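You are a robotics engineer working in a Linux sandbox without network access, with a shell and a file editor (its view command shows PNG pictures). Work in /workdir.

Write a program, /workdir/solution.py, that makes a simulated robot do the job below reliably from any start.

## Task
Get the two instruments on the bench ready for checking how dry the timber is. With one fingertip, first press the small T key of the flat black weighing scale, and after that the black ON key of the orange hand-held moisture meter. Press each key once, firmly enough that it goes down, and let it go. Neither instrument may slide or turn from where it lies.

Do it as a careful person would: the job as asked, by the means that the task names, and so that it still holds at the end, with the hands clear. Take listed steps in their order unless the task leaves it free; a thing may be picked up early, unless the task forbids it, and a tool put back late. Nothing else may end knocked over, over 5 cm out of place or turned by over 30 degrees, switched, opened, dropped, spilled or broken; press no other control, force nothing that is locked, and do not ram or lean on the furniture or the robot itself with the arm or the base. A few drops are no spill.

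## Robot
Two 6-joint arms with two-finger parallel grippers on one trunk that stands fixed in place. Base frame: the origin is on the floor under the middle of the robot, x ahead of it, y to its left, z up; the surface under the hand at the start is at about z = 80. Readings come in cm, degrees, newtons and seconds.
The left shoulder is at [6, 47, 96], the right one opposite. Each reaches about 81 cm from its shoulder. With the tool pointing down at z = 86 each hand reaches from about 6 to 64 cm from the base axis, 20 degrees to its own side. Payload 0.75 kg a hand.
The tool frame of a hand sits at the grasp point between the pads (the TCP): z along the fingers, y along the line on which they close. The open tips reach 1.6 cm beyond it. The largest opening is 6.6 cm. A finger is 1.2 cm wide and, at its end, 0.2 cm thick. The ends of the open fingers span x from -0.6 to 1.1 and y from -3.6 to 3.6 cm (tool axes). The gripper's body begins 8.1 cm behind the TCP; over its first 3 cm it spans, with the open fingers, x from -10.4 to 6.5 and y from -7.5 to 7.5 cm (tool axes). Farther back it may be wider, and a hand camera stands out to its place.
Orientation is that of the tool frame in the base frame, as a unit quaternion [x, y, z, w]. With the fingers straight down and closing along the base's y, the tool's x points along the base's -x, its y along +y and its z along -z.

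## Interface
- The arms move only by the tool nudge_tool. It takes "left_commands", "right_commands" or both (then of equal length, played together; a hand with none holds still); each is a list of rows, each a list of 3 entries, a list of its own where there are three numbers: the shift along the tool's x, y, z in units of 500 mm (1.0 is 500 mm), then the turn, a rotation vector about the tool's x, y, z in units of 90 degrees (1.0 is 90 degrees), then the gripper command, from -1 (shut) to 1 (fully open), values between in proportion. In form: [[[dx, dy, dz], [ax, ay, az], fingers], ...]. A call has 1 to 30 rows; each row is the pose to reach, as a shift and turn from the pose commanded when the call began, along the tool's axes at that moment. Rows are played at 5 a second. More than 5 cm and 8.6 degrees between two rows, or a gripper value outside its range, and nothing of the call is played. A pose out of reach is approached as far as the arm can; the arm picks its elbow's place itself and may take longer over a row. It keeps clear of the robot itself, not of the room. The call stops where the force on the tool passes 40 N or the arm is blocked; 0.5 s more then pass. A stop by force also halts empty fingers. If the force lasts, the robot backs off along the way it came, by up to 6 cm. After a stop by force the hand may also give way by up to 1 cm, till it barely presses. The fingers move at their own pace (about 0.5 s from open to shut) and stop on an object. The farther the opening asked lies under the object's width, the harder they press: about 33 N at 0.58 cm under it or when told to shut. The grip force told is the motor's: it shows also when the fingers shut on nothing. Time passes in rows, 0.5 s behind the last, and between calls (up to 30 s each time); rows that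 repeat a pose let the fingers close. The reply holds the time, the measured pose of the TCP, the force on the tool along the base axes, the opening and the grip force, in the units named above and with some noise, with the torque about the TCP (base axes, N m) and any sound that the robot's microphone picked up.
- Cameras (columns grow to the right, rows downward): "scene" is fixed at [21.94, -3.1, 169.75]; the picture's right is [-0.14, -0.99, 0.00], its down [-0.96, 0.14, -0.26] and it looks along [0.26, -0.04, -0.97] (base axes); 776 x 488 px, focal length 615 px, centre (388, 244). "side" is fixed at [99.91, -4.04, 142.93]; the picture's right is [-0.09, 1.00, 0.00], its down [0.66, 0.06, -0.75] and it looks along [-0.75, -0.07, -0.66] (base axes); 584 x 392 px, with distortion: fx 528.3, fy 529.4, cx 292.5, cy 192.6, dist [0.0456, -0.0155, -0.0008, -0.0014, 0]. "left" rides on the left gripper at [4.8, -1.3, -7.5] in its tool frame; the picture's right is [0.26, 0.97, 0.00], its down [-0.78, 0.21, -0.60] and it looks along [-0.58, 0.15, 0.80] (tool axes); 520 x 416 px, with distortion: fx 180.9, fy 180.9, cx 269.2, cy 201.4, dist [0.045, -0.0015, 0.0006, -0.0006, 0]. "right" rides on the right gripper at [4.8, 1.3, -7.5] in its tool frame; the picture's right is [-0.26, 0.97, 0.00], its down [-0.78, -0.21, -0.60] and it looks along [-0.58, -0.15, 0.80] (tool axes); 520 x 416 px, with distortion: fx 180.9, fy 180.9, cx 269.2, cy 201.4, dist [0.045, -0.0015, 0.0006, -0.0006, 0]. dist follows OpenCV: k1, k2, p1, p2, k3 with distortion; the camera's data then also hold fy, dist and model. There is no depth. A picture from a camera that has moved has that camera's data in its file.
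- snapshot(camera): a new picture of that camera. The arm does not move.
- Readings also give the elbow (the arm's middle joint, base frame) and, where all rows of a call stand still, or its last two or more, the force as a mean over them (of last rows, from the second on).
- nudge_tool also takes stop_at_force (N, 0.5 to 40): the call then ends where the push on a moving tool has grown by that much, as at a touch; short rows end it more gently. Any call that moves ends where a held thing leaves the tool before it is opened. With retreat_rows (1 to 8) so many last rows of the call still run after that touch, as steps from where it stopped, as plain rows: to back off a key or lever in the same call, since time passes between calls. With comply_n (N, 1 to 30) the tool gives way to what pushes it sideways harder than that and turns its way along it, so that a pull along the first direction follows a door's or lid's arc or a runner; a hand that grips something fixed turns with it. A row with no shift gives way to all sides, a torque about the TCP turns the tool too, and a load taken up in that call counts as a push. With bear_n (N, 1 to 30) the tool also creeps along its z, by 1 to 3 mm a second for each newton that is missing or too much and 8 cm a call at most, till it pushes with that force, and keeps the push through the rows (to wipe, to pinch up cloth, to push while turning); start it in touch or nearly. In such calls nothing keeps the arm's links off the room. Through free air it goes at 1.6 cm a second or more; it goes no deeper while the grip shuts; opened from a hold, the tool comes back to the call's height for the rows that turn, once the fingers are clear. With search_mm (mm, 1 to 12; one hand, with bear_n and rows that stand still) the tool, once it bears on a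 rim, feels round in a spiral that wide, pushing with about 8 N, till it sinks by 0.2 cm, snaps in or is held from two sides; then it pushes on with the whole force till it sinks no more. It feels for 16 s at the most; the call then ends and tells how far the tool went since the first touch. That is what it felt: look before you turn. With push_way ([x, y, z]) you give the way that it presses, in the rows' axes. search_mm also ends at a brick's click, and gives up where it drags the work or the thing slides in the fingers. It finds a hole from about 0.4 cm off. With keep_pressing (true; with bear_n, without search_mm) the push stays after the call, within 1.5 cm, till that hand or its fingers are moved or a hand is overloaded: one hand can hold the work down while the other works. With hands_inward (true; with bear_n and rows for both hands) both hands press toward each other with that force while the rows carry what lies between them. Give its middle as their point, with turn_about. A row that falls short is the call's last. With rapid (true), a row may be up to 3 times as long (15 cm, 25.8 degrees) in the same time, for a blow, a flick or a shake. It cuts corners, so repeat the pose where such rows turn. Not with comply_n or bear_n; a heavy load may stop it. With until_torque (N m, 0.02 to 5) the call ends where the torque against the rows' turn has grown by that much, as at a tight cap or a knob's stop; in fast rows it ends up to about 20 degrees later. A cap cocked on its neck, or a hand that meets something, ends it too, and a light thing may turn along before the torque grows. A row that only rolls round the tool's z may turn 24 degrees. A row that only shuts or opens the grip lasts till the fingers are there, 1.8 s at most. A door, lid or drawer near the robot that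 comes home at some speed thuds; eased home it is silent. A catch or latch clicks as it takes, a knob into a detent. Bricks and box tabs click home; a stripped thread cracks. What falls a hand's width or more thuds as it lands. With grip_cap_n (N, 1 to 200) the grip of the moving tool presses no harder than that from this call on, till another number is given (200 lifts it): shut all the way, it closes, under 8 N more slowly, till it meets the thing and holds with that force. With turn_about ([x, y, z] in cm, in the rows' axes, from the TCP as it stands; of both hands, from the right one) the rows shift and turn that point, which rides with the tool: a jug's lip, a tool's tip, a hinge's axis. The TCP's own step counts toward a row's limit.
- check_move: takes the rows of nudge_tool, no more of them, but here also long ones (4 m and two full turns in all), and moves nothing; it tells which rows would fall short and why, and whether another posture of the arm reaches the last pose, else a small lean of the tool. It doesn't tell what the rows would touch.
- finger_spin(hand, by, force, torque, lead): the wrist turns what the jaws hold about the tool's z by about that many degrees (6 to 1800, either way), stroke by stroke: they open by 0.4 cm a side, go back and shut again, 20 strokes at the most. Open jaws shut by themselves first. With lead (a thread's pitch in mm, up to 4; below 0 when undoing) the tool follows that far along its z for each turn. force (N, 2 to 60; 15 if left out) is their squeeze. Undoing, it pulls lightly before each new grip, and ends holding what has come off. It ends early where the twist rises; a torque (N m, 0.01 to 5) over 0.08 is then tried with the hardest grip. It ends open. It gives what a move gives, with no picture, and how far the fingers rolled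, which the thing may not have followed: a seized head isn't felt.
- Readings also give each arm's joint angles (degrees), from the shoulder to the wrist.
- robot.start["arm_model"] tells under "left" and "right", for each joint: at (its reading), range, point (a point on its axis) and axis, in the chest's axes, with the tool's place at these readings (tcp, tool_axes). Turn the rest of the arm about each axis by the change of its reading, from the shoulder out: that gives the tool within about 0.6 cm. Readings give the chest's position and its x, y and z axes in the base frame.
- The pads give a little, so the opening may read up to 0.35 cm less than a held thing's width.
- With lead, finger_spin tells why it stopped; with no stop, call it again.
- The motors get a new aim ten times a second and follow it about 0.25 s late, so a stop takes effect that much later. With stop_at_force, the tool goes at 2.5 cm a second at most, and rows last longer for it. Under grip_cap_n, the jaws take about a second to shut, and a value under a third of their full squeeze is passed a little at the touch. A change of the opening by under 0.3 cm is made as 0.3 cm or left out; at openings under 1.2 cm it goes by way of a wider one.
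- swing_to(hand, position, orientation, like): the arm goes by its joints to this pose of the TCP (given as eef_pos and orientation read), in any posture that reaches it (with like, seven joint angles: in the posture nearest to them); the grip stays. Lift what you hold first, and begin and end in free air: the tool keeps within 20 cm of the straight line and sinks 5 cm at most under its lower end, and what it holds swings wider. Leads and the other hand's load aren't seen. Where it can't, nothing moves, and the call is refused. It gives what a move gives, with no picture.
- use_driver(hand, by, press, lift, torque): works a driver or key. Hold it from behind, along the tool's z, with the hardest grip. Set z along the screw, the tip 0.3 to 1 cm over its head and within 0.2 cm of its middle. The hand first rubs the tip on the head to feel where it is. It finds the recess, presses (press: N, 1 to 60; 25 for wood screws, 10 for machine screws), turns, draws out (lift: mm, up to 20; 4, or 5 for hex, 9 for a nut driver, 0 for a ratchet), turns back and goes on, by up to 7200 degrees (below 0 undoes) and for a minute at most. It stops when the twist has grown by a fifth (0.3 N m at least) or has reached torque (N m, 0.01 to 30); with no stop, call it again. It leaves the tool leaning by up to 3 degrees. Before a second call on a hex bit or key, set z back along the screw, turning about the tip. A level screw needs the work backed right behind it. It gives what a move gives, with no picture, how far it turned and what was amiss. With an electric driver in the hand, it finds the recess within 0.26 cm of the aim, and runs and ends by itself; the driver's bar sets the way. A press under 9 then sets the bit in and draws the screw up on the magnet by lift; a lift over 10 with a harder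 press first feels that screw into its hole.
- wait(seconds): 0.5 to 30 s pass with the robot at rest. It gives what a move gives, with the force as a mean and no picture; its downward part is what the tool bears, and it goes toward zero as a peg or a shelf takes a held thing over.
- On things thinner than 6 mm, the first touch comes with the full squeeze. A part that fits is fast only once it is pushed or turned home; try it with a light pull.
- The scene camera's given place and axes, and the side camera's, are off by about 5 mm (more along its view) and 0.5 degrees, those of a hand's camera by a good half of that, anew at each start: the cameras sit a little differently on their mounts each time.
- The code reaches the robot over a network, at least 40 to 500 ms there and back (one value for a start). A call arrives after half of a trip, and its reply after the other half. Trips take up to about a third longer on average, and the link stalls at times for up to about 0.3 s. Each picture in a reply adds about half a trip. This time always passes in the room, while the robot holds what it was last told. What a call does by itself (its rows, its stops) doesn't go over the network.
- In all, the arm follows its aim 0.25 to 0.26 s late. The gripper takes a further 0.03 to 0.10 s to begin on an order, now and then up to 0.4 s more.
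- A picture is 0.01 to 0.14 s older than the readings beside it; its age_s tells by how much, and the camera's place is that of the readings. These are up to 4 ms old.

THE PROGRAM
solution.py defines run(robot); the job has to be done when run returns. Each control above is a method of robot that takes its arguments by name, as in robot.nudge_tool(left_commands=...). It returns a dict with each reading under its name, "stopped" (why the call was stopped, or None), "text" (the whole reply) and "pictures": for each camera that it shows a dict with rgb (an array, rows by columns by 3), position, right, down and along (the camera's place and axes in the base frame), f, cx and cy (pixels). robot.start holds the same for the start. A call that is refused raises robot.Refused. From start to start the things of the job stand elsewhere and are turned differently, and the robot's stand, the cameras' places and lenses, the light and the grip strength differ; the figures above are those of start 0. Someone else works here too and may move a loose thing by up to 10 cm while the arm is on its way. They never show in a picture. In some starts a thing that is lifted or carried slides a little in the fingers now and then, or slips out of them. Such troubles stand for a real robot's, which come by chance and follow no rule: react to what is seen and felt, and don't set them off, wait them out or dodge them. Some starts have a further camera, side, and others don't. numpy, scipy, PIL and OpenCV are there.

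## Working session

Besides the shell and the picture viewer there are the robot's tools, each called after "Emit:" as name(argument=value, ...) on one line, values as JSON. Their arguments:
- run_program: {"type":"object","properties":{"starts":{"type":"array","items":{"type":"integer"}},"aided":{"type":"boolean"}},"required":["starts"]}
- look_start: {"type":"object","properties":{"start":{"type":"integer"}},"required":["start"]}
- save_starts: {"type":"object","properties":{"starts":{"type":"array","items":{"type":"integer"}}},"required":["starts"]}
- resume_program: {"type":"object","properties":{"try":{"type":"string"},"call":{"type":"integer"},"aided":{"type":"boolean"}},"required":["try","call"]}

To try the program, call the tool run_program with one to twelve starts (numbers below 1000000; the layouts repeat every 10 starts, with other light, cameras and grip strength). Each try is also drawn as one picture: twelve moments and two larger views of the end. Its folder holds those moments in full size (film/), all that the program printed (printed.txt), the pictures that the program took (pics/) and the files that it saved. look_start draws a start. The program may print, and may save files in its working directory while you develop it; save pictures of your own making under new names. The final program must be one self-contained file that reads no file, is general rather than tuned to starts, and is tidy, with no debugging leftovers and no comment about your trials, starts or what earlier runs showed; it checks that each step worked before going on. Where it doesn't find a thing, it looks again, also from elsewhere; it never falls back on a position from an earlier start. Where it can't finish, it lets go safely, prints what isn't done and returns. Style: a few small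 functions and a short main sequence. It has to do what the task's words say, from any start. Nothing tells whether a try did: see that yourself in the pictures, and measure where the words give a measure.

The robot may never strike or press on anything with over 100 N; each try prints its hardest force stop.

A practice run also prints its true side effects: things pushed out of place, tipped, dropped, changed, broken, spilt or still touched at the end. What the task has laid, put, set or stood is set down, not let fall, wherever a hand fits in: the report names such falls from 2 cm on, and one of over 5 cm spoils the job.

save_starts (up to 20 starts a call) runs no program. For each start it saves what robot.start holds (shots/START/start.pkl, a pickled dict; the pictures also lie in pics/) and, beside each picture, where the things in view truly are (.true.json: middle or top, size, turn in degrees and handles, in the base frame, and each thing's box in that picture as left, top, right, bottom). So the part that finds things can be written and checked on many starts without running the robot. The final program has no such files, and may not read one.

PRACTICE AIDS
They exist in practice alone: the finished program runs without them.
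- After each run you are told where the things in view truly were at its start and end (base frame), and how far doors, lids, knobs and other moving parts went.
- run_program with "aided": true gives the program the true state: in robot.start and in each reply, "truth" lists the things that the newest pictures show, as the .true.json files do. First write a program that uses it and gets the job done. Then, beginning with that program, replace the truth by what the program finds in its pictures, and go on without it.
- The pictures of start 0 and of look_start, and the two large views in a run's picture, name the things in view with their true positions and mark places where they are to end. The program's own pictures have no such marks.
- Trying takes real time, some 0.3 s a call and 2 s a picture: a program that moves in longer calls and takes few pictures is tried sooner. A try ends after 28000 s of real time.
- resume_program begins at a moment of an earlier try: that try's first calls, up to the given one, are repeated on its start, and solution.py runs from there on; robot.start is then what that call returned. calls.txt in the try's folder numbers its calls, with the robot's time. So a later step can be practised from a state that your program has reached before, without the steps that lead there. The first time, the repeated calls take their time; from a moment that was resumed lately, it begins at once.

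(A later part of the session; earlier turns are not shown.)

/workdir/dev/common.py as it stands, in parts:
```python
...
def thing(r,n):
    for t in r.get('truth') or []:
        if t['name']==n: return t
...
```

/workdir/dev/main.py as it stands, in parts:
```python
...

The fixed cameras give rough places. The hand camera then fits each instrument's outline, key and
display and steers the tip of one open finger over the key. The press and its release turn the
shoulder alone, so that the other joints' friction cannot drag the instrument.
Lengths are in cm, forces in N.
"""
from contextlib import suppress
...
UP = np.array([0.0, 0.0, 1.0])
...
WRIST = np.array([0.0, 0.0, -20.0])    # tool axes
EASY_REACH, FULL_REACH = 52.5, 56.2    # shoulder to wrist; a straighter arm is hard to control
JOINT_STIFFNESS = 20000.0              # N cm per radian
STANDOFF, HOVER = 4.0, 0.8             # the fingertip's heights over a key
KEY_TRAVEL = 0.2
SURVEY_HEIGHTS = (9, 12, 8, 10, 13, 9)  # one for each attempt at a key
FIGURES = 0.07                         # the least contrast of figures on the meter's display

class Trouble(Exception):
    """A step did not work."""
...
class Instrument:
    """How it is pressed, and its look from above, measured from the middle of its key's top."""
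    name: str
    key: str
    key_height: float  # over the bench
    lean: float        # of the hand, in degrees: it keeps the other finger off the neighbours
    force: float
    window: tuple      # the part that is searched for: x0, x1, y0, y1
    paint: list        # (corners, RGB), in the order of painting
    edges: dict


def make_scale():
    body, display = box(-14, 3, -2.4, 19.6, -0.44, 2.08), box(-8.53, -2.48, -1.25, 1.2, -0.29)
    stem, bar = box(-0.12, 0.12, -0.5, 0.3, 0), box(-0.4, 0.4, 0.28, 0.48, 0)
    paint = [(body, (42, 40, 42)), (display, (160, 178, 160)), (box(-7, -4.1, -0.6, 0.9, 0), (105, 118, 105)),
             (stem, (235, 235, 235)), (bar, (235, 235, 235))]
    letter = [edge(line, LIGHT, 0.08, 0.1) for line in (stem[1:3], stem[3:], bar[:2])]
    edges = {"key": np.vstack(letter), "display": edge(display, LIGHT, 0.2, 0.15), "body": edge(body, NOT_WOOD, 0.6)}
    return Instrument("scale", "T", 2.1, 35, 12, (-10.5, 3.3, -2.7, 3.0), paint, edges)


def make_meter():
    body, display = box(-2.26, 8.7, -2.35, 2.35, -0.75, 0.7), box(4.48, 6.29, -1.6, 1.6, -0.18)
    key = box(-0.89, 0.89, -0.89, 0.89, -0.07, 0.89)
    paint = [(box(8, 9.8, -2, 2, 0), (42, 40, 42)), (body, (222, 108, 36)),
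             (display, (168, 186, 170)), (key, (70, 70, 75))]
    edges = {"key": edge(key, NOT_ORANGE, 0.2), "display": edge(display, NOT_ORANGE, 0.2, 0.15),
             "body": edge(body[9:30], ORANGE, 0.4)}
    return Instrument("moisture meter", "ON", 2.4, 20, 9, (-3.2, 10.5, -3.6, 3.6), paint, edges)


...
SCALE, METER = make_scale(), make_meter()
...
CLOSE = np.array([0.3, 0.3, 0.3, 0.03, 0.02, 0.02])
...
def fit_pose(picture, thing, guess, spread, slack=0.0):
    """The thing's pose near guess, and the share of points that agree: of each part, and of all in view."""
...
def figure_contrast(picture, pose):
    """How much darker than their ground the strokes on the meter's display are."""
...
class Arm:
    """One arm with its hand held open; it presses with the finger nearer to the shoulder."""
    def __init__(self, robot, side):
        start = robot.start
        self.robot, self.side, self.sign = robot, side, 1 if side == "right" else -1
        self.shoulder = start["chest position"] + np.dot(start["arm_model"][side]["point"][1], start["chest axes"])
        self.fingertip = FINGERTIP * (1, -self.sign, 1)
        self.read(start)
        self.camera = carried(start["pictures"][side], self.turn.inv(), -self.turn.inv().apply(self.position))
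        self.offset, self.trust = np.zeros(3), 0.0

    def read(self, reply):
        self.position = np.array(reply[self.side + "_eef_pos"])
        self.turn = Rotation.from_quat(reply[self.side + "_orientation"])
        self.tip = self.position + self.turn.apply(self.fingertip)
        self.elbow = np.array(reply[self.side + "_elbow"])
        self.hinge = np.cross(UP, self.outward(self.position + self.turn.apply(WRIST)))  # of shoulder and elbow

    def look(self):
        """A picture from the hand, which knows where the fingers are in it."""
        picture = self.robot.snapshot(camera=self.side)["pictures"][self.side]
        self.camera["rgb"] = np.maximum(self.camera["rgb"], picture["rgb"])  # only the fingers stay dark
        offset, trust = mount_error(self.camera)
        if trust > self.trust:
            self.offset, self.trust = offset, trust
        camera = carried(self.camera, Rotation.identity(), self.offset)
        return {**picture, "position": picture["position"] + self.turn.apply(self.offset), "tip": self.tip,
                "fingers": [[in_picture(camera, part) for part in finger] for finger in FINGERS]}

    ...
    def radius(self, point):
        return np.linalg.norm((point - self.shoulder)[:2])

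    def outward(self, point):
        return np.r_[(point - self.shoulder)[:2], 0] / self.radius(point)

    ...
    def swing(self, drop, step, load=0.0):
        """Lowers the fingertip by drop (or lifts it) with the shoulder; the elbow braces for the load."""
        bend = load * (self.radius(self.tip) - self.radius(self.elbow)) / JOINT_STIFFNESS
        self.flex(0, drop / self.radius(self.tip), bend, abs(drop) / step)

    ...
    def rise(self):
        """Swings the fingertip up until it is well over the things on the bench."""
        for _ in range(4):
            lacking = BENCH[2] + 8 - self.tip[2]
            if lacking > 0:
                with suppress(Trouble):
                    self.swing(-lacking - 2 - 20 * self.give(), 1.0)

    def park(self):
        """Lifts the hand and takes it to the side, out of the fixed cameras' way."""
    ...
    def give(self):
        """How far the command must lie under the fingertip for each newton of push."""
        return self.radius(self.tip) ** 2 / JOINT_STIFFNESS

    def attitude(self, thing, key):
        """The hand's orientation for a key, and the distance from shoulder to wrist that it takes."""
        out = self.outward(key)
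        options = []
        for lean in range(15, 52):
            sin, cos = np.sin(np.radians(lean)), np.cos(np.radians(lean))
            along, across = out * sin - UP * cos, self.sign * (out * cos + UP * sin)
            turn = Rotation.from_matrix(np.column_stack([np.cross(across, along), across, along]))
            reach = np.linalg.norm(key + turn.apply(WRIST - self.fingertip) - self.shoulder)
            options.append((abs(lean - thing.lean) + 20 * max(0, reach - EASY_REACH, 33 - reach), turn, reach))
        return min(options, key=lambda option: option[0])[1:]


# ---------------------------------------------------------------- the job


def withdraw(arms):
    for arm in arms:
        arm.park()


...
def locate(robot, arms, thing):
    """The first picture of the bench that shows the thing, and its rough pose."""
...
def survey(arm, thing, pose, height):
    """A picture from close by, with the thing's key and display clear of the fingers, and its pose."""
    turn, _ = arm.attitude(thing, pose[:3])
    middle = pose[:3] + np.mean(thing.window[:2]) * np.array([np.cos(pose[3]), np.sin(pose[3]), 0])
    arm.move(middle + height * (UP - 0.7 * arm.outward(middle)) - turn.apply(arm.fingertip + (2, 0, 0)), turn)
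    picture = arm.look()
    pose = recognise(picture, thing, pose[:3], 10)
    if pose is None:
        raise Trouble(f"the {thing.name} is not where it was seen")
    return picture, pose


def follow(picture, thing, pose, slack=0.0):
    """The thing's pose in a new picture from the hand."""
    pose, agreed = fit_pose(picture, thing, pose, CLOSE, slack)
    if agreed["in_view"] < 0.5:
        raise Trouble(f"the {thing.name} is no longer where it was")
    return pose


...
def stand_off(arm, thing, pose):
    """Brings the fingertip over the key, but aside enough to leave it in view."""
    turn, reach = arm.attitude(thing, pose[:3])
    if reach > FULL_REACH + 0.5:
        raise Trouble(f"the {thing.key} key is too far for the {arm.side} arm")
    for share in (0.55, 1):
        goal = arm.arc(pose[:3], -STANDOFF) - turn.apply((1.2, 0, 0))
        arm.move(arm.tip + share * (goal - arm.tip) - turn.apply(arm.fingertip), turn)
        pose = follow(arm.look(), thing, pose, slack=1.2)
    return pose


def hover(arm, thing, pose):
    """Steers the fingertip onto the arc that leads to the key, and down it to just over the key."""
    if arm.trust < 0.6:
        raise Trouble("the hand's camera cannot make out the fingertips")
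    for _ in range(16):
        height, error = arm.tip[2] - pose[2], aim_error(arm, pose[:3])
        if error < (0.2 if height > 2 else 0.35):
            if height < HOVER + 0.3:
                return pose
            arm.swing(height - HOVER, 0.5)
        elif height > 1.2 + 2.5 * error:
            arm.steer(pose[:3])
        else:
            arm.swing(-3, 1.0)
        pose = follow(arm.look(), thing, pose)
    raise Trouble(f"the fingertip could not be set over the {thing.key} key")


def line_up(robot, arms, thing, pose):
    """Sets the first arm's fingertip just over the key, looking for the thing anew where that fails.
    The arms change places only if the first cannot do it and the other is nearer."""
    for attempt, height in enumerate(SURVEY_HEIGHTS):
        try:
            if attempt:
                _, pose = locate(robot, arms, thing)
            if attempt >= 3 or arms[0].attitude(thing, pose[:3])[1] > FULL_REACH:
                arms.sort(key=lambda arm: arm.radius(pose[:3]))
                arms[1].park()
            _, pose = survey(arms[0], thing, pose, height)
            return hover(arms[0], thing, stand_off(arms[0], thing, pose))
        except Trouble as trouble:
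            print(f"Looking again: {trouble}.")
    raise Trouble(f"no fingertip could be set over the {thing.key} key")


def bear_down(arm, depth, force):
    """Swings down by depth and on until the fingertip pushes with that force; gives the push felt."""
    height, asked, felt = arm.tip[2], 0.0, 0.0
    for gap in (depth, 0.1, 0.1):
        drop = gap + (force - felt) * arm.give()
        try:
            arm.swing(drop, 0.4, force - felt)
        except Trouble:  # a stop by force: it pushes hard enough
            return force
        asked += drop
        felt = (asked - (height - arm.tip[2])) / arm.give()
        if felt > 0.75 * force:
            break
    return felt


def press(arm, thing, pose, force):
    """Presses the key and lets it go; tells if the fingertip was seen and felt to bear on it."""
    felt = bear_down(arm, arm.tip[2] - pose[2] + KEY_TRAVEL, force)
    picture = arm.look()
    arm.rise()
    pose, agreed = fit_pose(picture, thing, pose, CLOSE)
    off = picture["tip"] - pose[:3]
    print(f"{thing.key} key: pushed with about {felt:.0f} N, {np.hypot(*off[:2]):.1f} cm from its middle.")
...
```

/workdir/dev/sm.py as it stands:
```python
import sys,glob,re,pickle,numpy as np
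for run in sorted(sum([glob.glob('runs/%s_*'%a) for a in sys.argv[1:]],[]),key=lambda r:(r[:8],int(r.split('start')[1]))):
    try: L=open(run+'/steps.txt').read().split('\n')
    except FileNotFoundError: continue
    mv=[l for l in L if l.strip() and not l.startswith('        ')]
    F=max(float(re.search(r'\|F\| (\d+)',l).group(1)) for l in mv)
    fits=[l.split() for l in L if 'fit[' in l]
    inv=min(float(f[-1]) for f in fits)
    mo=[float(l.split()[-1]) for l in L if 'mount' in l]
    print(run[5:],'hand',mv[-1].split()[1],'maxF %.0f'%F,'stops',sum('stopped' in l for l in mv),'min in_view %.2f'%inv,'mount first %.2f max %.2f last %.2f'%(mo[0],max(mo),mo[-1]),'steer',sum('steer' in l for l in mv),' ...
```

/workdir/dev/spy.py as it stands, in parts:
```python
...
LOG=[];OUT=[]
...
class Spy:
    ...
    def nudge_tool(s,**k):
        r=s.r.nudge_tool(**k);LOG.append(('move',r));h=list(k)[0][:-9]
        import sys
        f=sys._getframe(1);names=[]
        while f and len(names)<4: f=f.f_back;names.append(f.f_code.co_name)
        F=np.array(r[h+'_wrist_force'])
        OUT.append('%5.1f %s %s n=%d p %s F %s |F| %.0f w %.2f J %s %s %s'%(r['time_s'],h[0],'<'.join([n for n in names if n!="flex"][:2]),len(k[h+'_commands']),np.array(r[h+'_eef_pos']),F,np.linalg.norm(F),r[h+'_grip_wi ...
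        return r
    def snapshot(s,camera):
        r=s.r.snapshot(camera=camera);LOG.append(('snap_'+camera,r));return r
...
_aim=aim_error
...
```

```bash
cd /workdir && for s in 110 112 113 115 117 118; do echo $s; grep KEY runs/014_start$s/steps.txt; done; python - <<'EOF'
import pickle,glob
for run in sorted(glob.glob('runs/014_*'))+sorted(glob.glob('runs/011_*'))+sorted(glob.glob('runs/010_*'))+sorted(glob.glob('runs/009_*')):
    L=pickle.load(open(run+'/log.pkl','rb'))
    names=[l.split() for l in open(run+'/steps.txt') if not l.startswith('        ') and l.strip()]
    M=[r for t,r in L if t=='move']
    out=[];k=0
    for i,(n,r) in enumerate(zip(names,M)):
        k=k+1 if 'bear' in n[2] else 0
        if r.get('heard'): out.append((i,n[2],k,r['heard']))
    print(run[5:],out,[ (t,r['heard']) for t,r in L if t.startswith('snap') and r.get('heard')])
EOF
```

```text
110
        KEY kitch lean 31 r 55  -1.3/3:-0 -0.7/4:-0 0.2/3:3 1.2/7:12 2.1/6:20 3.6/10:20 5.0/8:20 6.5/12:20 8.0/15:20 9.4/15:20 10.9/18:20 12.4/21:20 13.8/23:20 15.2/28:20 16.6/27:20 18.1/31:20 19.6/32:20 21.1/32:20 22.6/35:20
        KEY meter lean 48 r 68  0.3/5:-0 0.8/4:-0 1.3/4:-0 2.7/6:2 3.8/7:10 5.0/9:15 6.5/11:15 7.9/11:15 9.3/14:15 10.5/15:12 12.0/17:12
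112
        KEY kitch lean 44 r 66  -0.6/4:-0 0.1/2:2 1.3/6:7 2.5/6:12 3.6/7:20 5.0/8:20 6.5/12:20 7.9/12:20 9.4/17:20 10.8/16:20 12.3/21:20 13.8/22:20 15.2/25:20 16.6/25:20 18.1/31:20 19.5/30:20 21.0/33:20 22.4/35:20
        KEY meter lean 16 r 53  -0.0/4:-0 0.0/3:-0 -0.1/4:-0 0.8/6:8 1.6/5:15 3.1/10:15 4.5/9:15 6.0/13:15 7.5/15:15 8.8/16:15 10.3/16:15 11.8/21:15
113
        KEY kitch lean 17 r 37  -0.0/5:-0 0.4/5:-0 -0.4/2:-0 -0.1/2:-0 0.4/5:4 1.3/4:10 2.7/4:11 3.0/7:18 4.2/6:20 5.5/7:20 7.0/13:20 8.4/12:20 9.8/14:20 11.3/20:20 12.5/17:20 14.2/19:20 15.5/27:20 17.0/23:20 18.5/27:20 20.0/30:20 21.5/30:20 22.9/37:20
        KEY meter lean 27 r 60  -0.5/2:-0 -0.7/2:4 0.8/4:4 1.7/6:15 3.1/5:15 4.4/8:15 6.0/12:15 7.5/13:15 9.0/16:15 10.4/22:15 11.9/19:15
115
        KEY kitch lean 32 r 58  0.8/6:-0 -0.3/4:-0 0.6/4:-0 1.3/6:4 2.4/6:12 3.4/10:18 4.7/11:20 6.1/11:20 7.4/13:20 9.0/17:20 10.5/19:20 11.9/20:20 13.4/20:20 14.8/24:20 16.3/27:20 17.9/30:20 19.3/28:20 20.6/32:20 22.2/37:20
        KEY meter lean 16 r 45  0.2/1:-0 -0.0/4:-0 0.4/2:-0 0.9/4:-0 1.6/4:7 2.7/6:11 3.6/7:15 4.9/13:15 6.5/13:15 7.9/12:15 9.5/16:15 10.9/19:15 12.2/18:15
117
        KEY kitch lean 32 r 59  -0.8/3:-0 -0.8/4:-0 0.8/7:0 1.1/3:16 2.3/6:20 3.8/8:20 5.3/12:20 6.7/13:20 8.1/15:20 9.6/15:20 11.1/21:20 12.5/24:20 14.0/23:20 15.5/25:20 16.9/28:20 18.4/28:20 19.8/31:20 21.3/36:20 22.8/37:20
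        KEY meter lean 23 r 58  -0.9/1:-0 0.2/4:-0 1.2/1:1 2.1/4:10 3.3/8:15 4.5/9:15 6.0/9:15 7.4/11:15 8.9/19:15 10.3/13:15 11.8/22:15
118
        KEY kitch lean 48 r 70  0.2/5:-0 0.7/6:-0 1.8/6:-0 2.8/7:11 3.8/9:20 5.2/12:20 6.7/11:20 8.1/17:11 9.6/16:11 11.0/17:11 12.4/20:12 13.9/22:12 15.4/24:12 16.8/26:12 18.3/26:13 19.8/29:13 21.2/30:13
        KEY meter lean 16 r 41  1.2/5:-0 -0.2/1:-0 -0.1/3:-0 0.7/5:-0 1.5/7:-0 2.2/4:7 3.3/7:10 3.6/5:15 5.1/10:15 6.5/9:15 8.1/13:15 9.5/14:15 11.0/19:15
014_start110 [(13, 'swing<bear_down', 4, 'click'), (43, 'swing<bear_down', 5, 'click')] []
014_start112 [(17, 'swing<bear_down', 4, 'click'), (45, 'swing<bear_down', 4, 'click')] []
014_start113 [(20, 'swing<bear_down', 6, 'click'), (47, 'swing<bear_down', 2, 'click')] []
014_start115 [(14, 'swing<bear_down', 5, 'click'), (40, 'swing<bear_down', 5, 'click')] []
014_start117 [(13, 'swing<bear_down', 4, 'click'), (39, 'swing<bear_down', 4, 'click')] []
014_start118 [(11, 'swing<bear_down', 4, 'click'), (37, 'swing<bear_down', 6, 'click')] []
011_start100 [(10, 'swing<bear_down', 1, 'click'), (21, 'swing<bear_down', 1, 'click')] []
011_start101 [(12, 'swing<bear_down', 1, 'click'), (22, 'swing<bear_down', 1, 'click')] []
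011_start102 [(13, 'swing<bear_down', 1, 'click'), (25, 'swing<bear_down', 1, 'click')] []
011_start103 [(10, 'swing<bear_down', 1, 'click'), (22, 'swing<bear_down', 1, 'click')] []
011_start104 [(11, 'swing<bear_down', 1, 'click'), (22, 'swing<bear_down', 1, 'click')] []
011_start105 [(9, 'swing<bear_down', 1, 'click'), (19, 'swing<bear_down', 1, 'click')] []
011_start106 [(11, 'swing<bear_down', 1, 'click'), (21, 'swing<bear_down', 1, 'click')] []
011_start107 [(7, 'swing<bear_down', 1, 'click'), (16, 'swing<bear_down', 1, 'click')] []
011_start108 [(8, 'swing<bear_down', 1, 'click'), (17, 'swing<bear_down', 1, 'click')] []
011_start109 [(8, 'swing<bear_down', 1, 'click'), (19, 'swing<bear_down', 1, 'click')] []
010_start0 [(6, 'swing<push', 0, 'click')] []
010_start3 [(11, 'swing<push', 0, 'click'), (18, 'swing<push', 0, 'click')] []
010_start8 [] []
010_start9 [(6, 'swing<push', 0, 'click'), (13, 'swing<push', 0, 'click')] []
009_start0 [(8, 'swing<push', 0, 'click'), (17, 'swing<push', 0, 'click')] []
009_start3 [(8, 'swing<push', 0, 'click'), (17, 'swing<push', 0, 'click')] []
009_start8 [(7, 'swing<push', 0, 'click'), (17, 'swing<push', 0, 'click')] []
009_start9 [(8, 'swing<push', 0, 'click'), (16, 'swing<push', 0, 'click')] []
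```

```bash
cd /workdir && grep -v KEY runs/014_start113/steps.txt | cut -c1-150 | head -36; python dev/sm.py 014 011 | cut -c1-120; python - <<'EOF'
import pickle,numpy as np
from PIL import Image
L=pickle.load(open('runs/014_start113/log.pkl','rb'))
ims=[L[0][1]['pictures']['right']['rgb']]+[r['pictures']['right']['rgb'] for t,r in L if t=='snap_right'][:4]
mx=np.max(ims[:4],0)
m=np.vstack([np.hstack(ims[:3]),np.hstack(ims[3:5]+[mx])])
Image.fromarray(m).save('m.png')
EOF
```

```text
  3.8 l move<park n=15 p [ 30.42  45.23 105.89] F [11.7 -1.7  2.5] |F| 12 w 6.60 J [-21.2, 111.8, 90.0]  [(-0.0, [28.0, -16.6]), (-0.0, [37.7, 4.1])]
  6.4 r move<park n=8 p [ 30.24 -44.86 105.94] F [11.9  2.1  4.9] |F| 13 w 6.60 J [-21.8, 112.1, 89.8]  [(-0.0, [28.0, -16.6]), (-0.0, [37.7, 4.1])]
        fit[4] T pose [ 29.22 -17.32  81.9 ] yaw 271.5 tilt [-0.  -0.8] d [ 0.39  0.06 -0.2 ] tip-key  1.00 1.00 0.75 1.00
        fit[6] ON pose [38.61  3.43 82.81] yaw 126.0 tilt [ 0.1 -0.2] d [ 0.04 -0.04  0.41] tip-key  1.00 1.00 0.38 1.00
 14.0 r move<survey n=11 p [ 28.49 -18.79  93.84] F [ -6.1 -10.2  -0.5] |F| 12 w 6.60 J [-7.6, 125.9, 39.0]  [(-0.0, [28.0, -16.6]), (-0.0, [37.7, 4.1
        mount [ 0.29  0.2  -0.4 ] 0.45
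        fit[9] T pose [ 28.28 -17.08  81.7 ] yaw 269.2 tilt [-0.1  0.9] d [ 0.24  0.11 -0.2 ] tip-key [-1.65 -3.61  9.3 ] 1.00 1.00 0.60 1.00
 16.8 r move<stand_off n=3 p [ 30.26 -16.54  90.94] F [-8.4 -8.6  0.7] |F| 12 w 6.60 J [0.9, 122.3, 35.0]  [(-0.0, [28.0, -16.6]), (-0.0, [37.7, 4.1])
        mount [ 0.29  0.2  -0.41] 0.45
        fit[12] T pose [ 28.11 -17.02  81.76] yaw 269.2 tilt [-0.1  0.9] d [-0.17  0.06  0.06] tip-key [ 0.29 -1.48  6.38] 1.00 1.00 0.61 0.99
 19.3 r move<stand_off n=3 p [ 31.77 -14.74  88.61] F [ -7.7 -10.6   1.5] |F| 13 w 6.60 J [7.4, 119.1, 31.8]  [(-0.0, [28.0, -16.6]), (-0.0, [37.7, 4.
        mount [ 0.29  0.2  -0.41] 0.45
        fit[15] T pose [ 28.01 -16.94  81.81] yaw 269.1 tilt [-0.  1.] d [-0.1   0.08  0.05] tip-key [1.9  0.24 4.  ] 1.00 1.00 0.69 1.00
 22.6 r swing<rise n=7 p [ 32.27 -14.06  93.62] F [ 4.1  5.8 -3.8] |F| 8 w 6.60 J [0.7, 119.1, 30.8]  [(-0.0, [28.0, -16.6]), (-0.0, [37.7, 4.1])]
 26.2 r move<park n=13 p [ 29.82 -45.19 105.83] F [  1.3   1.2 -10.2] |F| 10 w 6.60 J [-22.7, 113.0, 89.9]  [(-0.0, [28.0, -16.6]), (-0.0, [37.7, 4.1]
        fit[19] T pose [ 29.21 -17.32  81.91] yaw 271.5 tilt [-0.  -0.7] d [ 0.38  0.06 -0.19] tip-key  1.00 1.00 0.75 1.00
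 31.5 r move<survey n=10 p [ 27.95 -20.32  97.18] F [ 0.8 -2.3  5.4] |F| 6 w 6.60 J [-13.7, 125.3, 44.8]  [(-0.0, [28.0, -16.6]), (-0.0, [37.7, 4.1])]
        mount [ 0.3  0.2 -0.4] 0.65
        fit[22] T pose [ 28.36 -17.07  81.68] yaw 269.2 tilt [-0.1  0.9] d [ 0.32  0.12 -0.23] tip-key [-2.2  -5.16 12.62] 1.00 1.00 0.62 1.00
 34.4 r move<stand_off n=4 p [ 29.88 -17.34  92.11] F [-8.  -9.2  0.8] |F| 12 w 6.60 J [-1.6, 122.5, 37.7]  [(-0.0, [28.0, -16.6]), (-0.0, [37.7, 4.1]
        mount [ 0.3   0.2  -0.39] 0.68
        fit[25] T pose [ 28.16 -17.01  81.73] yaw 269.2 tilt [-0.1  0.9] d [-0.2   0.06  0.05] tip-key [-0.17 -2.3   7.61] 1.00 1.00 0.62 1.00
 37.1 r move<stand_off n=3 p [ 31.83 -14.69  88.58] F [-7.3 -9.5  2. ] |F| 12 w 6.60 J [7.5, 119.0, 31.6]  [(-0.0, [28.0, -16.6]), (-0.0, [37.7, 4.1])
        mount [ 0.3  0.2 -0.4] 0.68
        fit[28] T pose [ 27.98 -16.93  81.81] yaw 269.2 tilt [-0.1  1. ] d [-0.18  0.08  0.09] tip-key [1.98 0.29 3.97] 1.00 1.00 0.70 1.00
        aim 1.37
 39.9 r swing<hover n=5 p [ 32.14 -14.34  90.68] F [  0.5  -0.6 -10.7] |F| 11 w 6.60 J [4.8, 118.9, 31.4]  [(-0.0, [28.0, -16.6]), (-0.0, [37.7, 4.1])
        mount [ 0.3   0.2  -0.39] 0.68
        fit[31] T pose [ 27.98 -16.87  81.81] yaw 269.2 tilt [-0.1  1.1] d [ 0.    0.07 -0.01] tip-key [2.39 0.69 5.93] 1.00 1.00 0.72 1.00
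        aim 1.46
 42.5 r steer<hover n=4 p [ 30.91 -13.33  90.98] F [ 8.7  9.5 -4.7] |F| 14 w 6.60 J [4.3, 119.0, 31.3]  [(-0.0, [28.0, -16.6]), (-0.0, [37.7, 4.1])]
        mount [ 0.3  0.2 -0.4] 0.68
        fit[34] T pose [ 28.   -16.97  81.76] yaw 269.2 tilt [-0.1  1.1] d [ 0.01 -0.1  -0.05] tip-key [1.25 1.75 6.26] 1.00 1.00 0.60 1.00
        aim 0.39
 45.2 r steer<hover n=4 p [ 30.69 -13.64  90.65] F [ 4.8  9.7 -3.7] |F| 11 w 6.60 J [4.3, 119.6, 31.3]  [(-0.0, [28.0, -16.6]), (-0.0, [37.7, 4.1])]
        mount [ 0.3  0.2 -0.4] 0.70
011_start100 hand r maxF 24 stops 0 min in_view 0.94 mount first 1.00 max 1.00 last 0.97 steer 4 contrast ['0.785'] aims
011_start101 hand r maxF 25 stops 0 min in_view 0.95 mount first 0.97 max 1.00 last 1.00 steer 5 contrast ['0.584'] aims
011_start102 hand l maxF 27 stops 0 min in_view 0.92 mount first 0.97 max 1.00 last 1.00 steer 8 contrast ['0.570'] aims
011_start103 hand r maxF 22 stops 0 min in_view 0.98 mount first 0.78 max 1.00 last 1.00 steer 6 contrast ['0.453'] aims
011_start104 hand l maxF 24 stops 0 min in_view 0.98 mount first 1.00 max 1.00 last 1.00 steer 4 contrast ['0.520'] aims
011_start105 hand l maxF 22 stops 0 min in_view 0.83 mount first 1.00 max 1.00 last 1.00 steer 3 contrast ['0.514'] aims
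011_start106 hand r maxF 21 stops 0 min in_view 0.93 mount first 1.00 max 1.00 last 1.00 steer 5 contrast ['0.819'] aims
011_start107 hand r maxF 27 stops 0 min in_view 0.90 mount first 0.97 max 0.97 last 0.97 steer 3 contrast ['0.851'] aims
011_start108 hand l maxF 32 stops 0 min in_view 0.98 mount first 0.93 max 0.93 last 0.75 steer 4 contrast ['0.523'] aims
011_start109 hand r maxF 25 stops 0 min in_view 0.95 mount first 1.00 max 1.00 last 1.00 steer 4 contrast ['0.751'] aims
014_start110 hand l maxF 35 stops 0 min in_view 0.00 mount first 1.00 max 1.00 last 1.00 steer 4 contrast [] aims 1.32 1
014_start112 hand l maxF 35 stops 0 min in_view 0.92 mount first 1.00 max 1.00 last 0.97 steer 6 contrast ['0.923'] aims
014_start113 hand r maxF 38 stops 0 min in_view 0.98 mount first 0.45 max 1.00 last 1.00 steer 4 contrast ['0.689'] aims
014_start115 hand l maxF 38 stops 0 min in_view 0.86 mount first 0.93 max 1.00 last 1.00 steer 3 contrast ['1.028'] aims
014_start117 hand r maxF 40 stops 0 min in_view 1.00 mount first 1.00 max 1.00 last 1.00 steer 3 contrast ['0.540'] aims
014_start118 hand l maxF 32 stops 1 min in_view 0.99 mount first 1.00 max 1.00 last 1.00 steer 3 contrast ['0.589'] aims
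```

View /workdir/m.png

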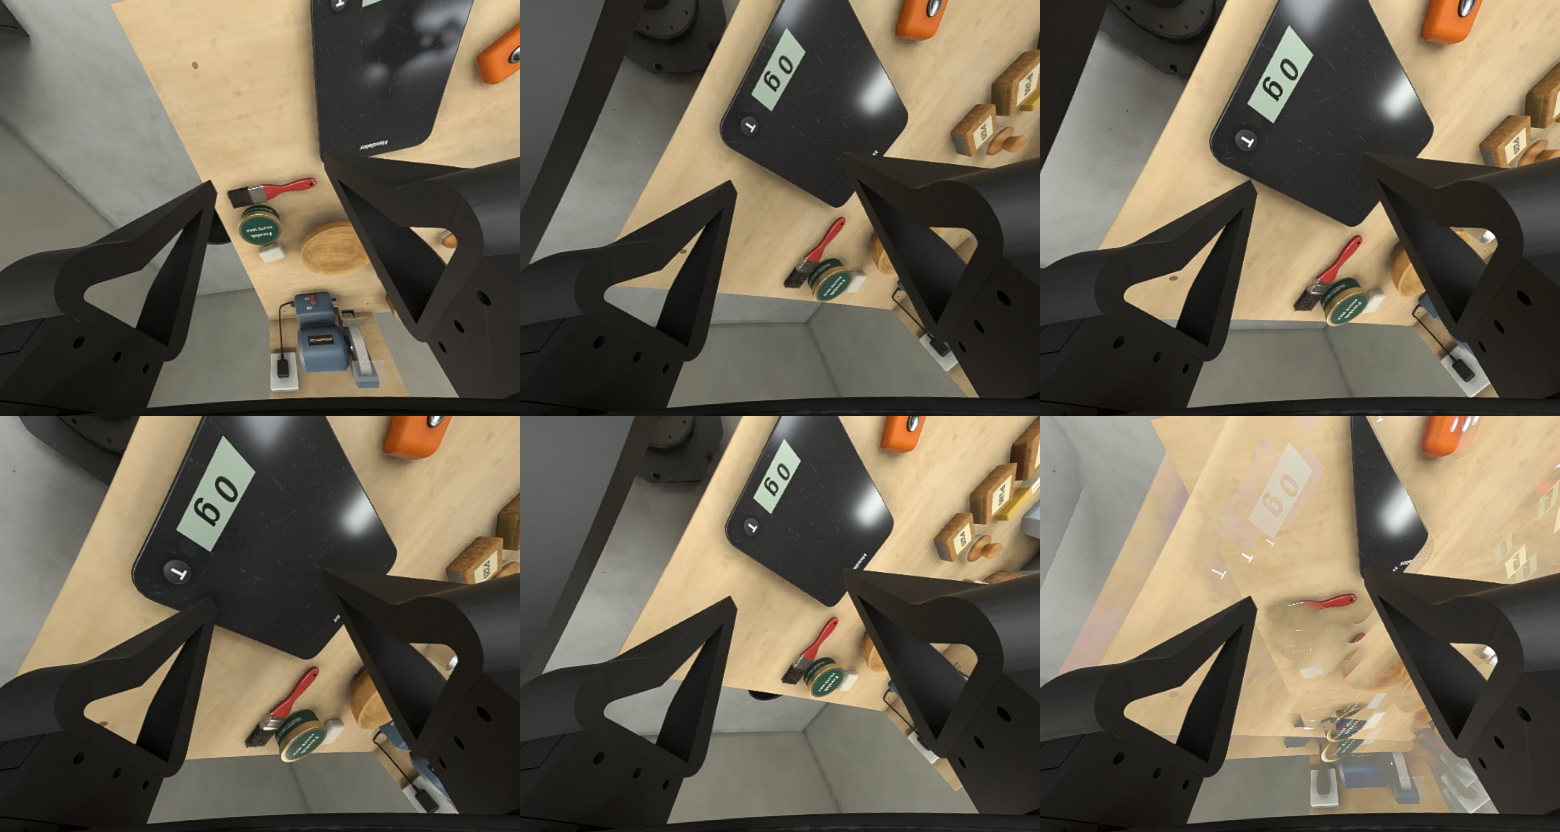

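```bash
cd /workdir && cp dev/main.py dev/main_v1.py && python - <<'EOF'
s=open('dev/main.py').read()
def rep(a,b):
    global s
    assert s.count(a)==1,(s.count(a),a)
    s=s.replace(a,b)
rep('''The fixed cameras give rough places. The hand camera then fits each instrument's outline, key and
display and steers the tip of one open finger over the key. The press and its release turn the
shoulder alone, so that the other joints' friction cannot drag the instrument.
Lengths are in cm, forces in N.''','''The fixed cameras give rough places. The hand camera then fits each instrument's outline, key and
display and steers the tip of one open finger over the key. The press and its release turn the
shoulder alone, so that the other joints' friction cannot drag the instrument; the key's click tells
that it went down. The same finger presses both keys unless the second is beyond its easy reach.
Lengths are in cm, forces in N.''')
rep('''EASY_REACH, FULL_REACH = 52.5, 56.2    # shoulder to wrist; a straighter arm is hard to control
''','''EASY_REACH = (33.0, 53.5)              # shoulder to wrist; a straighter arm is hard to control
LEANS = range(15, 44)                  # of the hand, in degrees; a flatter fingertip can catch in a key
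''')
rep('''KEY_TRAVEL = 0.2
''','''OVERTRAVEL = 0.5                       # a key's travel and the doubt in its height
PUSHES = (5, 7, 9, 12, 15)             # each follows only if the one before was not enough
''')
rep("FIGURES = 0.07 ","FIGURES = 0.12 ")
rep('''    force: float
''','')
rep('"T", 2.1, 35, 12, ','"T", 2.1, 35, ')
rep('"ON", 2.4, 20, 9, ','"ON", 2.4, 20, ')
rep('''        self.read(start)
''','''        self.clicked = False
        self.read(start)
''')
rep('''  # of shoulder and elbow

''','''  # of shoulder and elbow
        self.listen(reply)

    def listen(self, reply):
        self.clicked |= "click" in str(reply.get("heard"))

''')
rep('''        picture = self.robot.snapshot(camera=self.side)["pictures"][self.side]
''','''        reply = self.robot.snapshot(camera=self.side)
        self.listen(reply)
        picture = reply["pictures"][self.side]
''')
a=s.index('    def attitude(');b=s.index('# ---------------------------------------------------------------- the job')
s=s[:a]+'''    def attitude(self, thing, key):
        """The hand's orientation for a key, and by how much that strains the arm's easy reach."""
        out = self.outward(key)
        options = []
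        for lean in sorted(LEANS, key=lambda lean: abs(lean - thing.lean)):
            sin, cos = np.sin(np.radians(lean)), np.cos(np.radians(lean))
            along, across = out * sin - UP * cos, self.sign * (out * cos + UP * sin)
            turn = Rotation.from_matrix(np.column_stack([np.cross(across, along), across, along]))
            reach = np.linalg.norm(key + turn.apply(WRIST - self.fingertip) - self.shoulder)
            options.append((turn, abs(reach - np.clip(reach, *EASY_REACH))))
        return min(options, key=lambda option: option[1])

    def strain(self, thing, pose):
        return self.attitude(thing, pose[:3])[1]


'''+s[b:]
rep('''    turn, _ = arm.attitude(thing, pose[:3])
    middle''','''    if arm.trust < 0.9:
        arm.look()  # one more ground for the fingertips to stand against
    turn, _ = arm.attitude(thing, pose[:3])
    middle''')
rep('''    turn, reach = arm.attitude(thing, pose[:3])
    if reach > FULL_REACH + 0.5:
        raise Trouble(f"the {thing.key} key is too far for the {arm.side} arm")''','''    turn, strain = arm.attitude(thing, pose[:3])
    if strain > 3.5:
        raise Trouble(f"the {thing.key} key is out of the {arm.side} arm's reach")''')
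rep('''        if error < (0.2 if height > 2 else 0.35):''','''        beyond = np.linalg.norm(arm.tip - arm.shoulder) - np.linalg.norm(pose[:3] - arm.shoulder)
        if error < (0.2 if height > 2 else 0.35):''')
rep('''        elif height > 1.2 + 2.5 * error:
''','''        elif height > 1.5 + 2.5 * max(beyond, 0):  # drawing in with the elbow lowers the fingertip
''')
a=s.index('def line_up(')
s=s[:a]+'''def line_up(robot, arms, thing, pose):
    """Sets the first arm's fingertip just over the key, looking for the thing anew where that fails.
    The arms change places if the first one would have to strain, or has failed three times."""
    for attempt, height in enumerate(SURVEY_HEIGHTS):
        try:
            if attempt:
                _, pose = locate(robot, arms, thing)
            if attempt == 3:
                arms.reverse()
            arms.sort(key=lambda arm: arm.strain(thing, pose))
            arms[1].park()
            _, pose = survey(arms[0], thing, pose, height)
            return hover(arms[0], thing, stand_off(arms[0], thing, pose))
        except Trouble as trouble:
            print(f"Looking again: {trouble}.")
    raise Trouble(f"no fingertip could be set over the {thing.key} key")


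def press(arm, thing, pose):
    """Swings down onto the key no harder than it takes to make it click; tells if it was pressed."""
    height, asked, felt = arm.tip[2], 0.0, 0.0
    gap = height - pose[2] + OVERTRAVEL
    for push in PUSHES:
        drop = gap + (push - felt) * arm.give()
        arm.swing(drop, 0.4, push - felt)
        asked, gap = asked + drop, 0.0
        felt = (asked - (height - arm.tip[2])) / arm.give()
        if arm.clicked and felt > 0.8 * PUSHES[0]:
            return True
        if np.linalg.norm(arm.tip - follow(arm.look(), thing, pose)[:3]) > 0.8:
            return False
    return felt > 0.8 * PUSHES[-1]


def lies_still(arm, thing, pose):
    """Whether the hand's camera sees the thing where it lay."""
    now, agreed = fit_pose(arm.look(), thing, pose, CLOSE, slack=1.2)
    return agreed["in_view"] > 0.5 and np.linalg.norm((now - pose)[:2]) < 0.6 and abs(now[3] - pose[3]) < 0.06


def operate(robot, arms, thing, pose):
    """Presses the thing's key and lets it go, trying again only after a miss; gives the thing's pose."""
    for arm in arms:
        arm.clicked = False
    for _ in range(3):
        pose = line_up(robot, arms, thing, pose)
        pressed = any(arm.clicked for arm in arms)
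        with suppress(Trouble):
            pressed = pressed or press(arms[0], thing, pose)
        arms[0].rise()
        if pressed or arms[0].clicked:
            stayed = lies_still(arms[0], thing, pose)
            print(f"Pressed the {thing.key} key; the {thing.name} {'lies as it lay' if stayed else 'has moved'}.")
            return pose
    raise Trouble(f"the {thing.key} key did not take the press")


def meter_is_on(robot, arms, pose):
    """Whether the meter's display shows figures; glare may hide them, so it takes several views to say no."""
    for height in SURVEY_HEIGHTS[:2]:
        with suppress(Trouble):
            if figure_contrast(*survey(arms[0], METER, pose, height)) > FIGURES:
                return True
    return figure_contrast(*locate(robot, arms, METER)) > FIGURES


def run(robot):
    arms = [Arm(robot, "left"), Arm(robot, "right")]
    todo = ["pressing the scale's T key", "switching the moisture meter on"]
    try:
        scale, meter = (locate(robot, arms, thing)[1] for thing in (SCALE, METER))
        arms.sort(key=lambda arm: max(arm.radius(scale[:3]), arm.radius(meter[:3])))
        operate(robot, arms, SCALE, scale)
        todo.pop(0)
        if not meter_is_on(robot, arms, operate(robot, arms, METER, meter)):
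            raise Trouble("its display stays blank")
        print("The meter's display is on.")
    except (Trouble, robot.Refused) as trouble:
        print(f"Not done: {' and '.join(todo)} ({trouble}).")
    withdraw(arms)
'''
open('dev/main.py','w').write(s)

s=open('dev/spy.py').read()
s=s.replace("r['stopped'] or '',[(t","(r['stopped'] or '')+str(r.get('heard') or ''),[(t")
open('dev/spy.py','w').write(s)
EOF
python - <<'EOF'
import sys,pickle,numpy as np
sys.path.insert(0,'/workdir/dev')
import main as M
class R: start=pickle.load(open('/workdir/shots/0/start.pkl','rb'))
arms=[M.Arm(R,'left'),M.Arm(R,'right')]
lay={0:((56.5,-23.6),(46,8.2)),1:((51.5,-18.6),(34.8,6.5)),2:((23.2,-16),(43.4,9.5)),3:((28,-16.6),(37.7,4.1)),4:((40.2,-10.8),(42,19.8)),5:((33.7,-3.8),(38.3,15.3)),6:((51.5,-23.6),(34.8,2.9)),7:((51.1,-8.9),(37.3,2.6)),8:((35.7,-16.2),(34,18.2)),9:((51.5,-23.6),(38.3,11.6))}
for k,(t,o) in lay.items():
    out=[]
    for th,p in ((M.SCALE,np.r_[t,82.1]),(M.METER,np.r_[o,82.4])):
        for a in arms:
            tu,st=a.attitude(th,p);out.append('%s %s r %.0f lean %.0f st %.1f'%(th.key,a.side[0],a.radius(p),np.degrees(np.arccos(-tu.apply([0,0,1])[2])),st))
    print(k,' | '.join(out))
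EOF
```

```text
0 T l r 87 lean 43 st 21.3 | T r r 56 lean 35 st 0.0 | ON l r 56 lean 20 st 0.0 | ON r r 68 lean 43 st 2.7
1 T l r 80 lean 43 st 14.3 | T r r 54 lean 35 st 0.0 | ON l r 50 lean 20 st 0.0 | ON r r 61 lean 30 st 0.0
2 T l r 65 lean 43 st 0.0 | T r r 35 lean 18 st 0.0 | ON l r 53 lean 20 st 0.0 | ON r r 68 lean 43 st 2.3
3 T l r 67 lean 43 st 1.8 | T r r 38 lean 23 st 0.0 | ON l r 53 lean 20 st 0.0 | ON r r 60 lean 29 st 0.0
4 T l r 67 lean 43 st 1.7 | T r r 50 lean 35 st 0.0 | ON l r 45 lean 20 st 0.0 | ON r r 76 lean 43 st 10.4
5 T l r 58 lean 35 st 0.0 | T r r 51 lean 35 st 0.0 | ON l r 45 lean 20 st 0.0 | ON r r 70 lean 43 st 4.7
6 T l r 84 lean 43 st 18.5 | T r r 51 lean 35 st 0.0 | ON l r 53 lean 20 st 0.0 | ON r r 58 lean 22 st 0.0
7 T l r 72 lean 43 st 6.3 | T r r 59 lean 35 st 0.0 | ON l r 54 lean 20 st 0.0 | ON r r 59 lean 25 st 0.0
8 T l r 70 lean 43 st 4.3 | T r r 43 lean 35 st 0.0 | ON l r 40 lean 20 st 0.0 | ON r r 71 lean 43 st 5.5
9 T l r 84 lean 43 st 18.5 | T r r 51 lean 35 st 0.0 | ON l r 48 lean 20 st 0.0 | ON r r 67 lean 43 st 1.5
```

```bash
cd /workdir && cat > dev/x3.py <<'EOF'

def ramp(arm,thing,pose):
    height, asked, felt = arm.tip[2], 0.0, 0.0
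    z=arm.turn.apply([0,0,1]);lean=np.degrees(np.arccos(-z[2]))
    true=np.degrees(np.arccos(-Rotation.from_rotvec([*pose[4:],0]).inv().apply(z)[2]))
    name='kitchen scale tare button' if thing is SCALE else 'meter power button'
    rows=[];best=0;bad=False;gap=height-pose[2]+0.2
    for push in (4,6,8,10,13,16):
        drop=gap+(push-felt)*arm.give();gap=0
        try: arm.swing(drop,0.4,push-felt)
        except Trouble: break
        asked+=drop;felt=(asked-(height-arm.tip[2]))/arm.give()
        r=LOG[-1][1];now=[t['now'] for t in r['truth'] if t['name']==name]
        rows.append('%.1f:%s'%(felt,'%.0f'%(100*now[0]) if now else '?'))
        if now:
            best=max(best,now[0])
            if now[0]<best-0.015 or (felt>7 and now[0]<0.14): bad=True;break
    OUT.append('        KEY %s lean %.1f true %.1f r %.0f aim %.2f '%(thing.key,lean,true,arm.radius(arm.tip),_aim(arm,pose[:3]))+' '.join(rows)+(' THROUGH' if bad else ''))
    return bad
def _run(robot):
    global LEANS
    arms = [Arm(robot, "left"), Arm(robot, "right")]
    poses={t.key:locate(robot, arms, t)[1] for t in (SCALE,METER)}
    thing=WHICH(poses);pose=poses[thing.key]
    arms.sort(key=lambda a:abs(a.radius(pose[:3])-61))
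    for lean in (38,42,45,48,51):
        LEANS=range(lean,lean+1)
        _,pose=survey(arms[0],thing,pose,9)
        pose=hover(arms[0],thing,stand_off(arms[0],thing,pose))
        if ramp(arms[0],thing,pose): return
        arms[0].rise()
WHICH=lambda p: SCALE if p['ON'][1]>14 or p['T'][0]<25 or -11<p['T'][1]<-7 else METER
EOF
cat dev/main.py dev/spy.py dev/x3.py > solution.py
```

```text
(no output)
```

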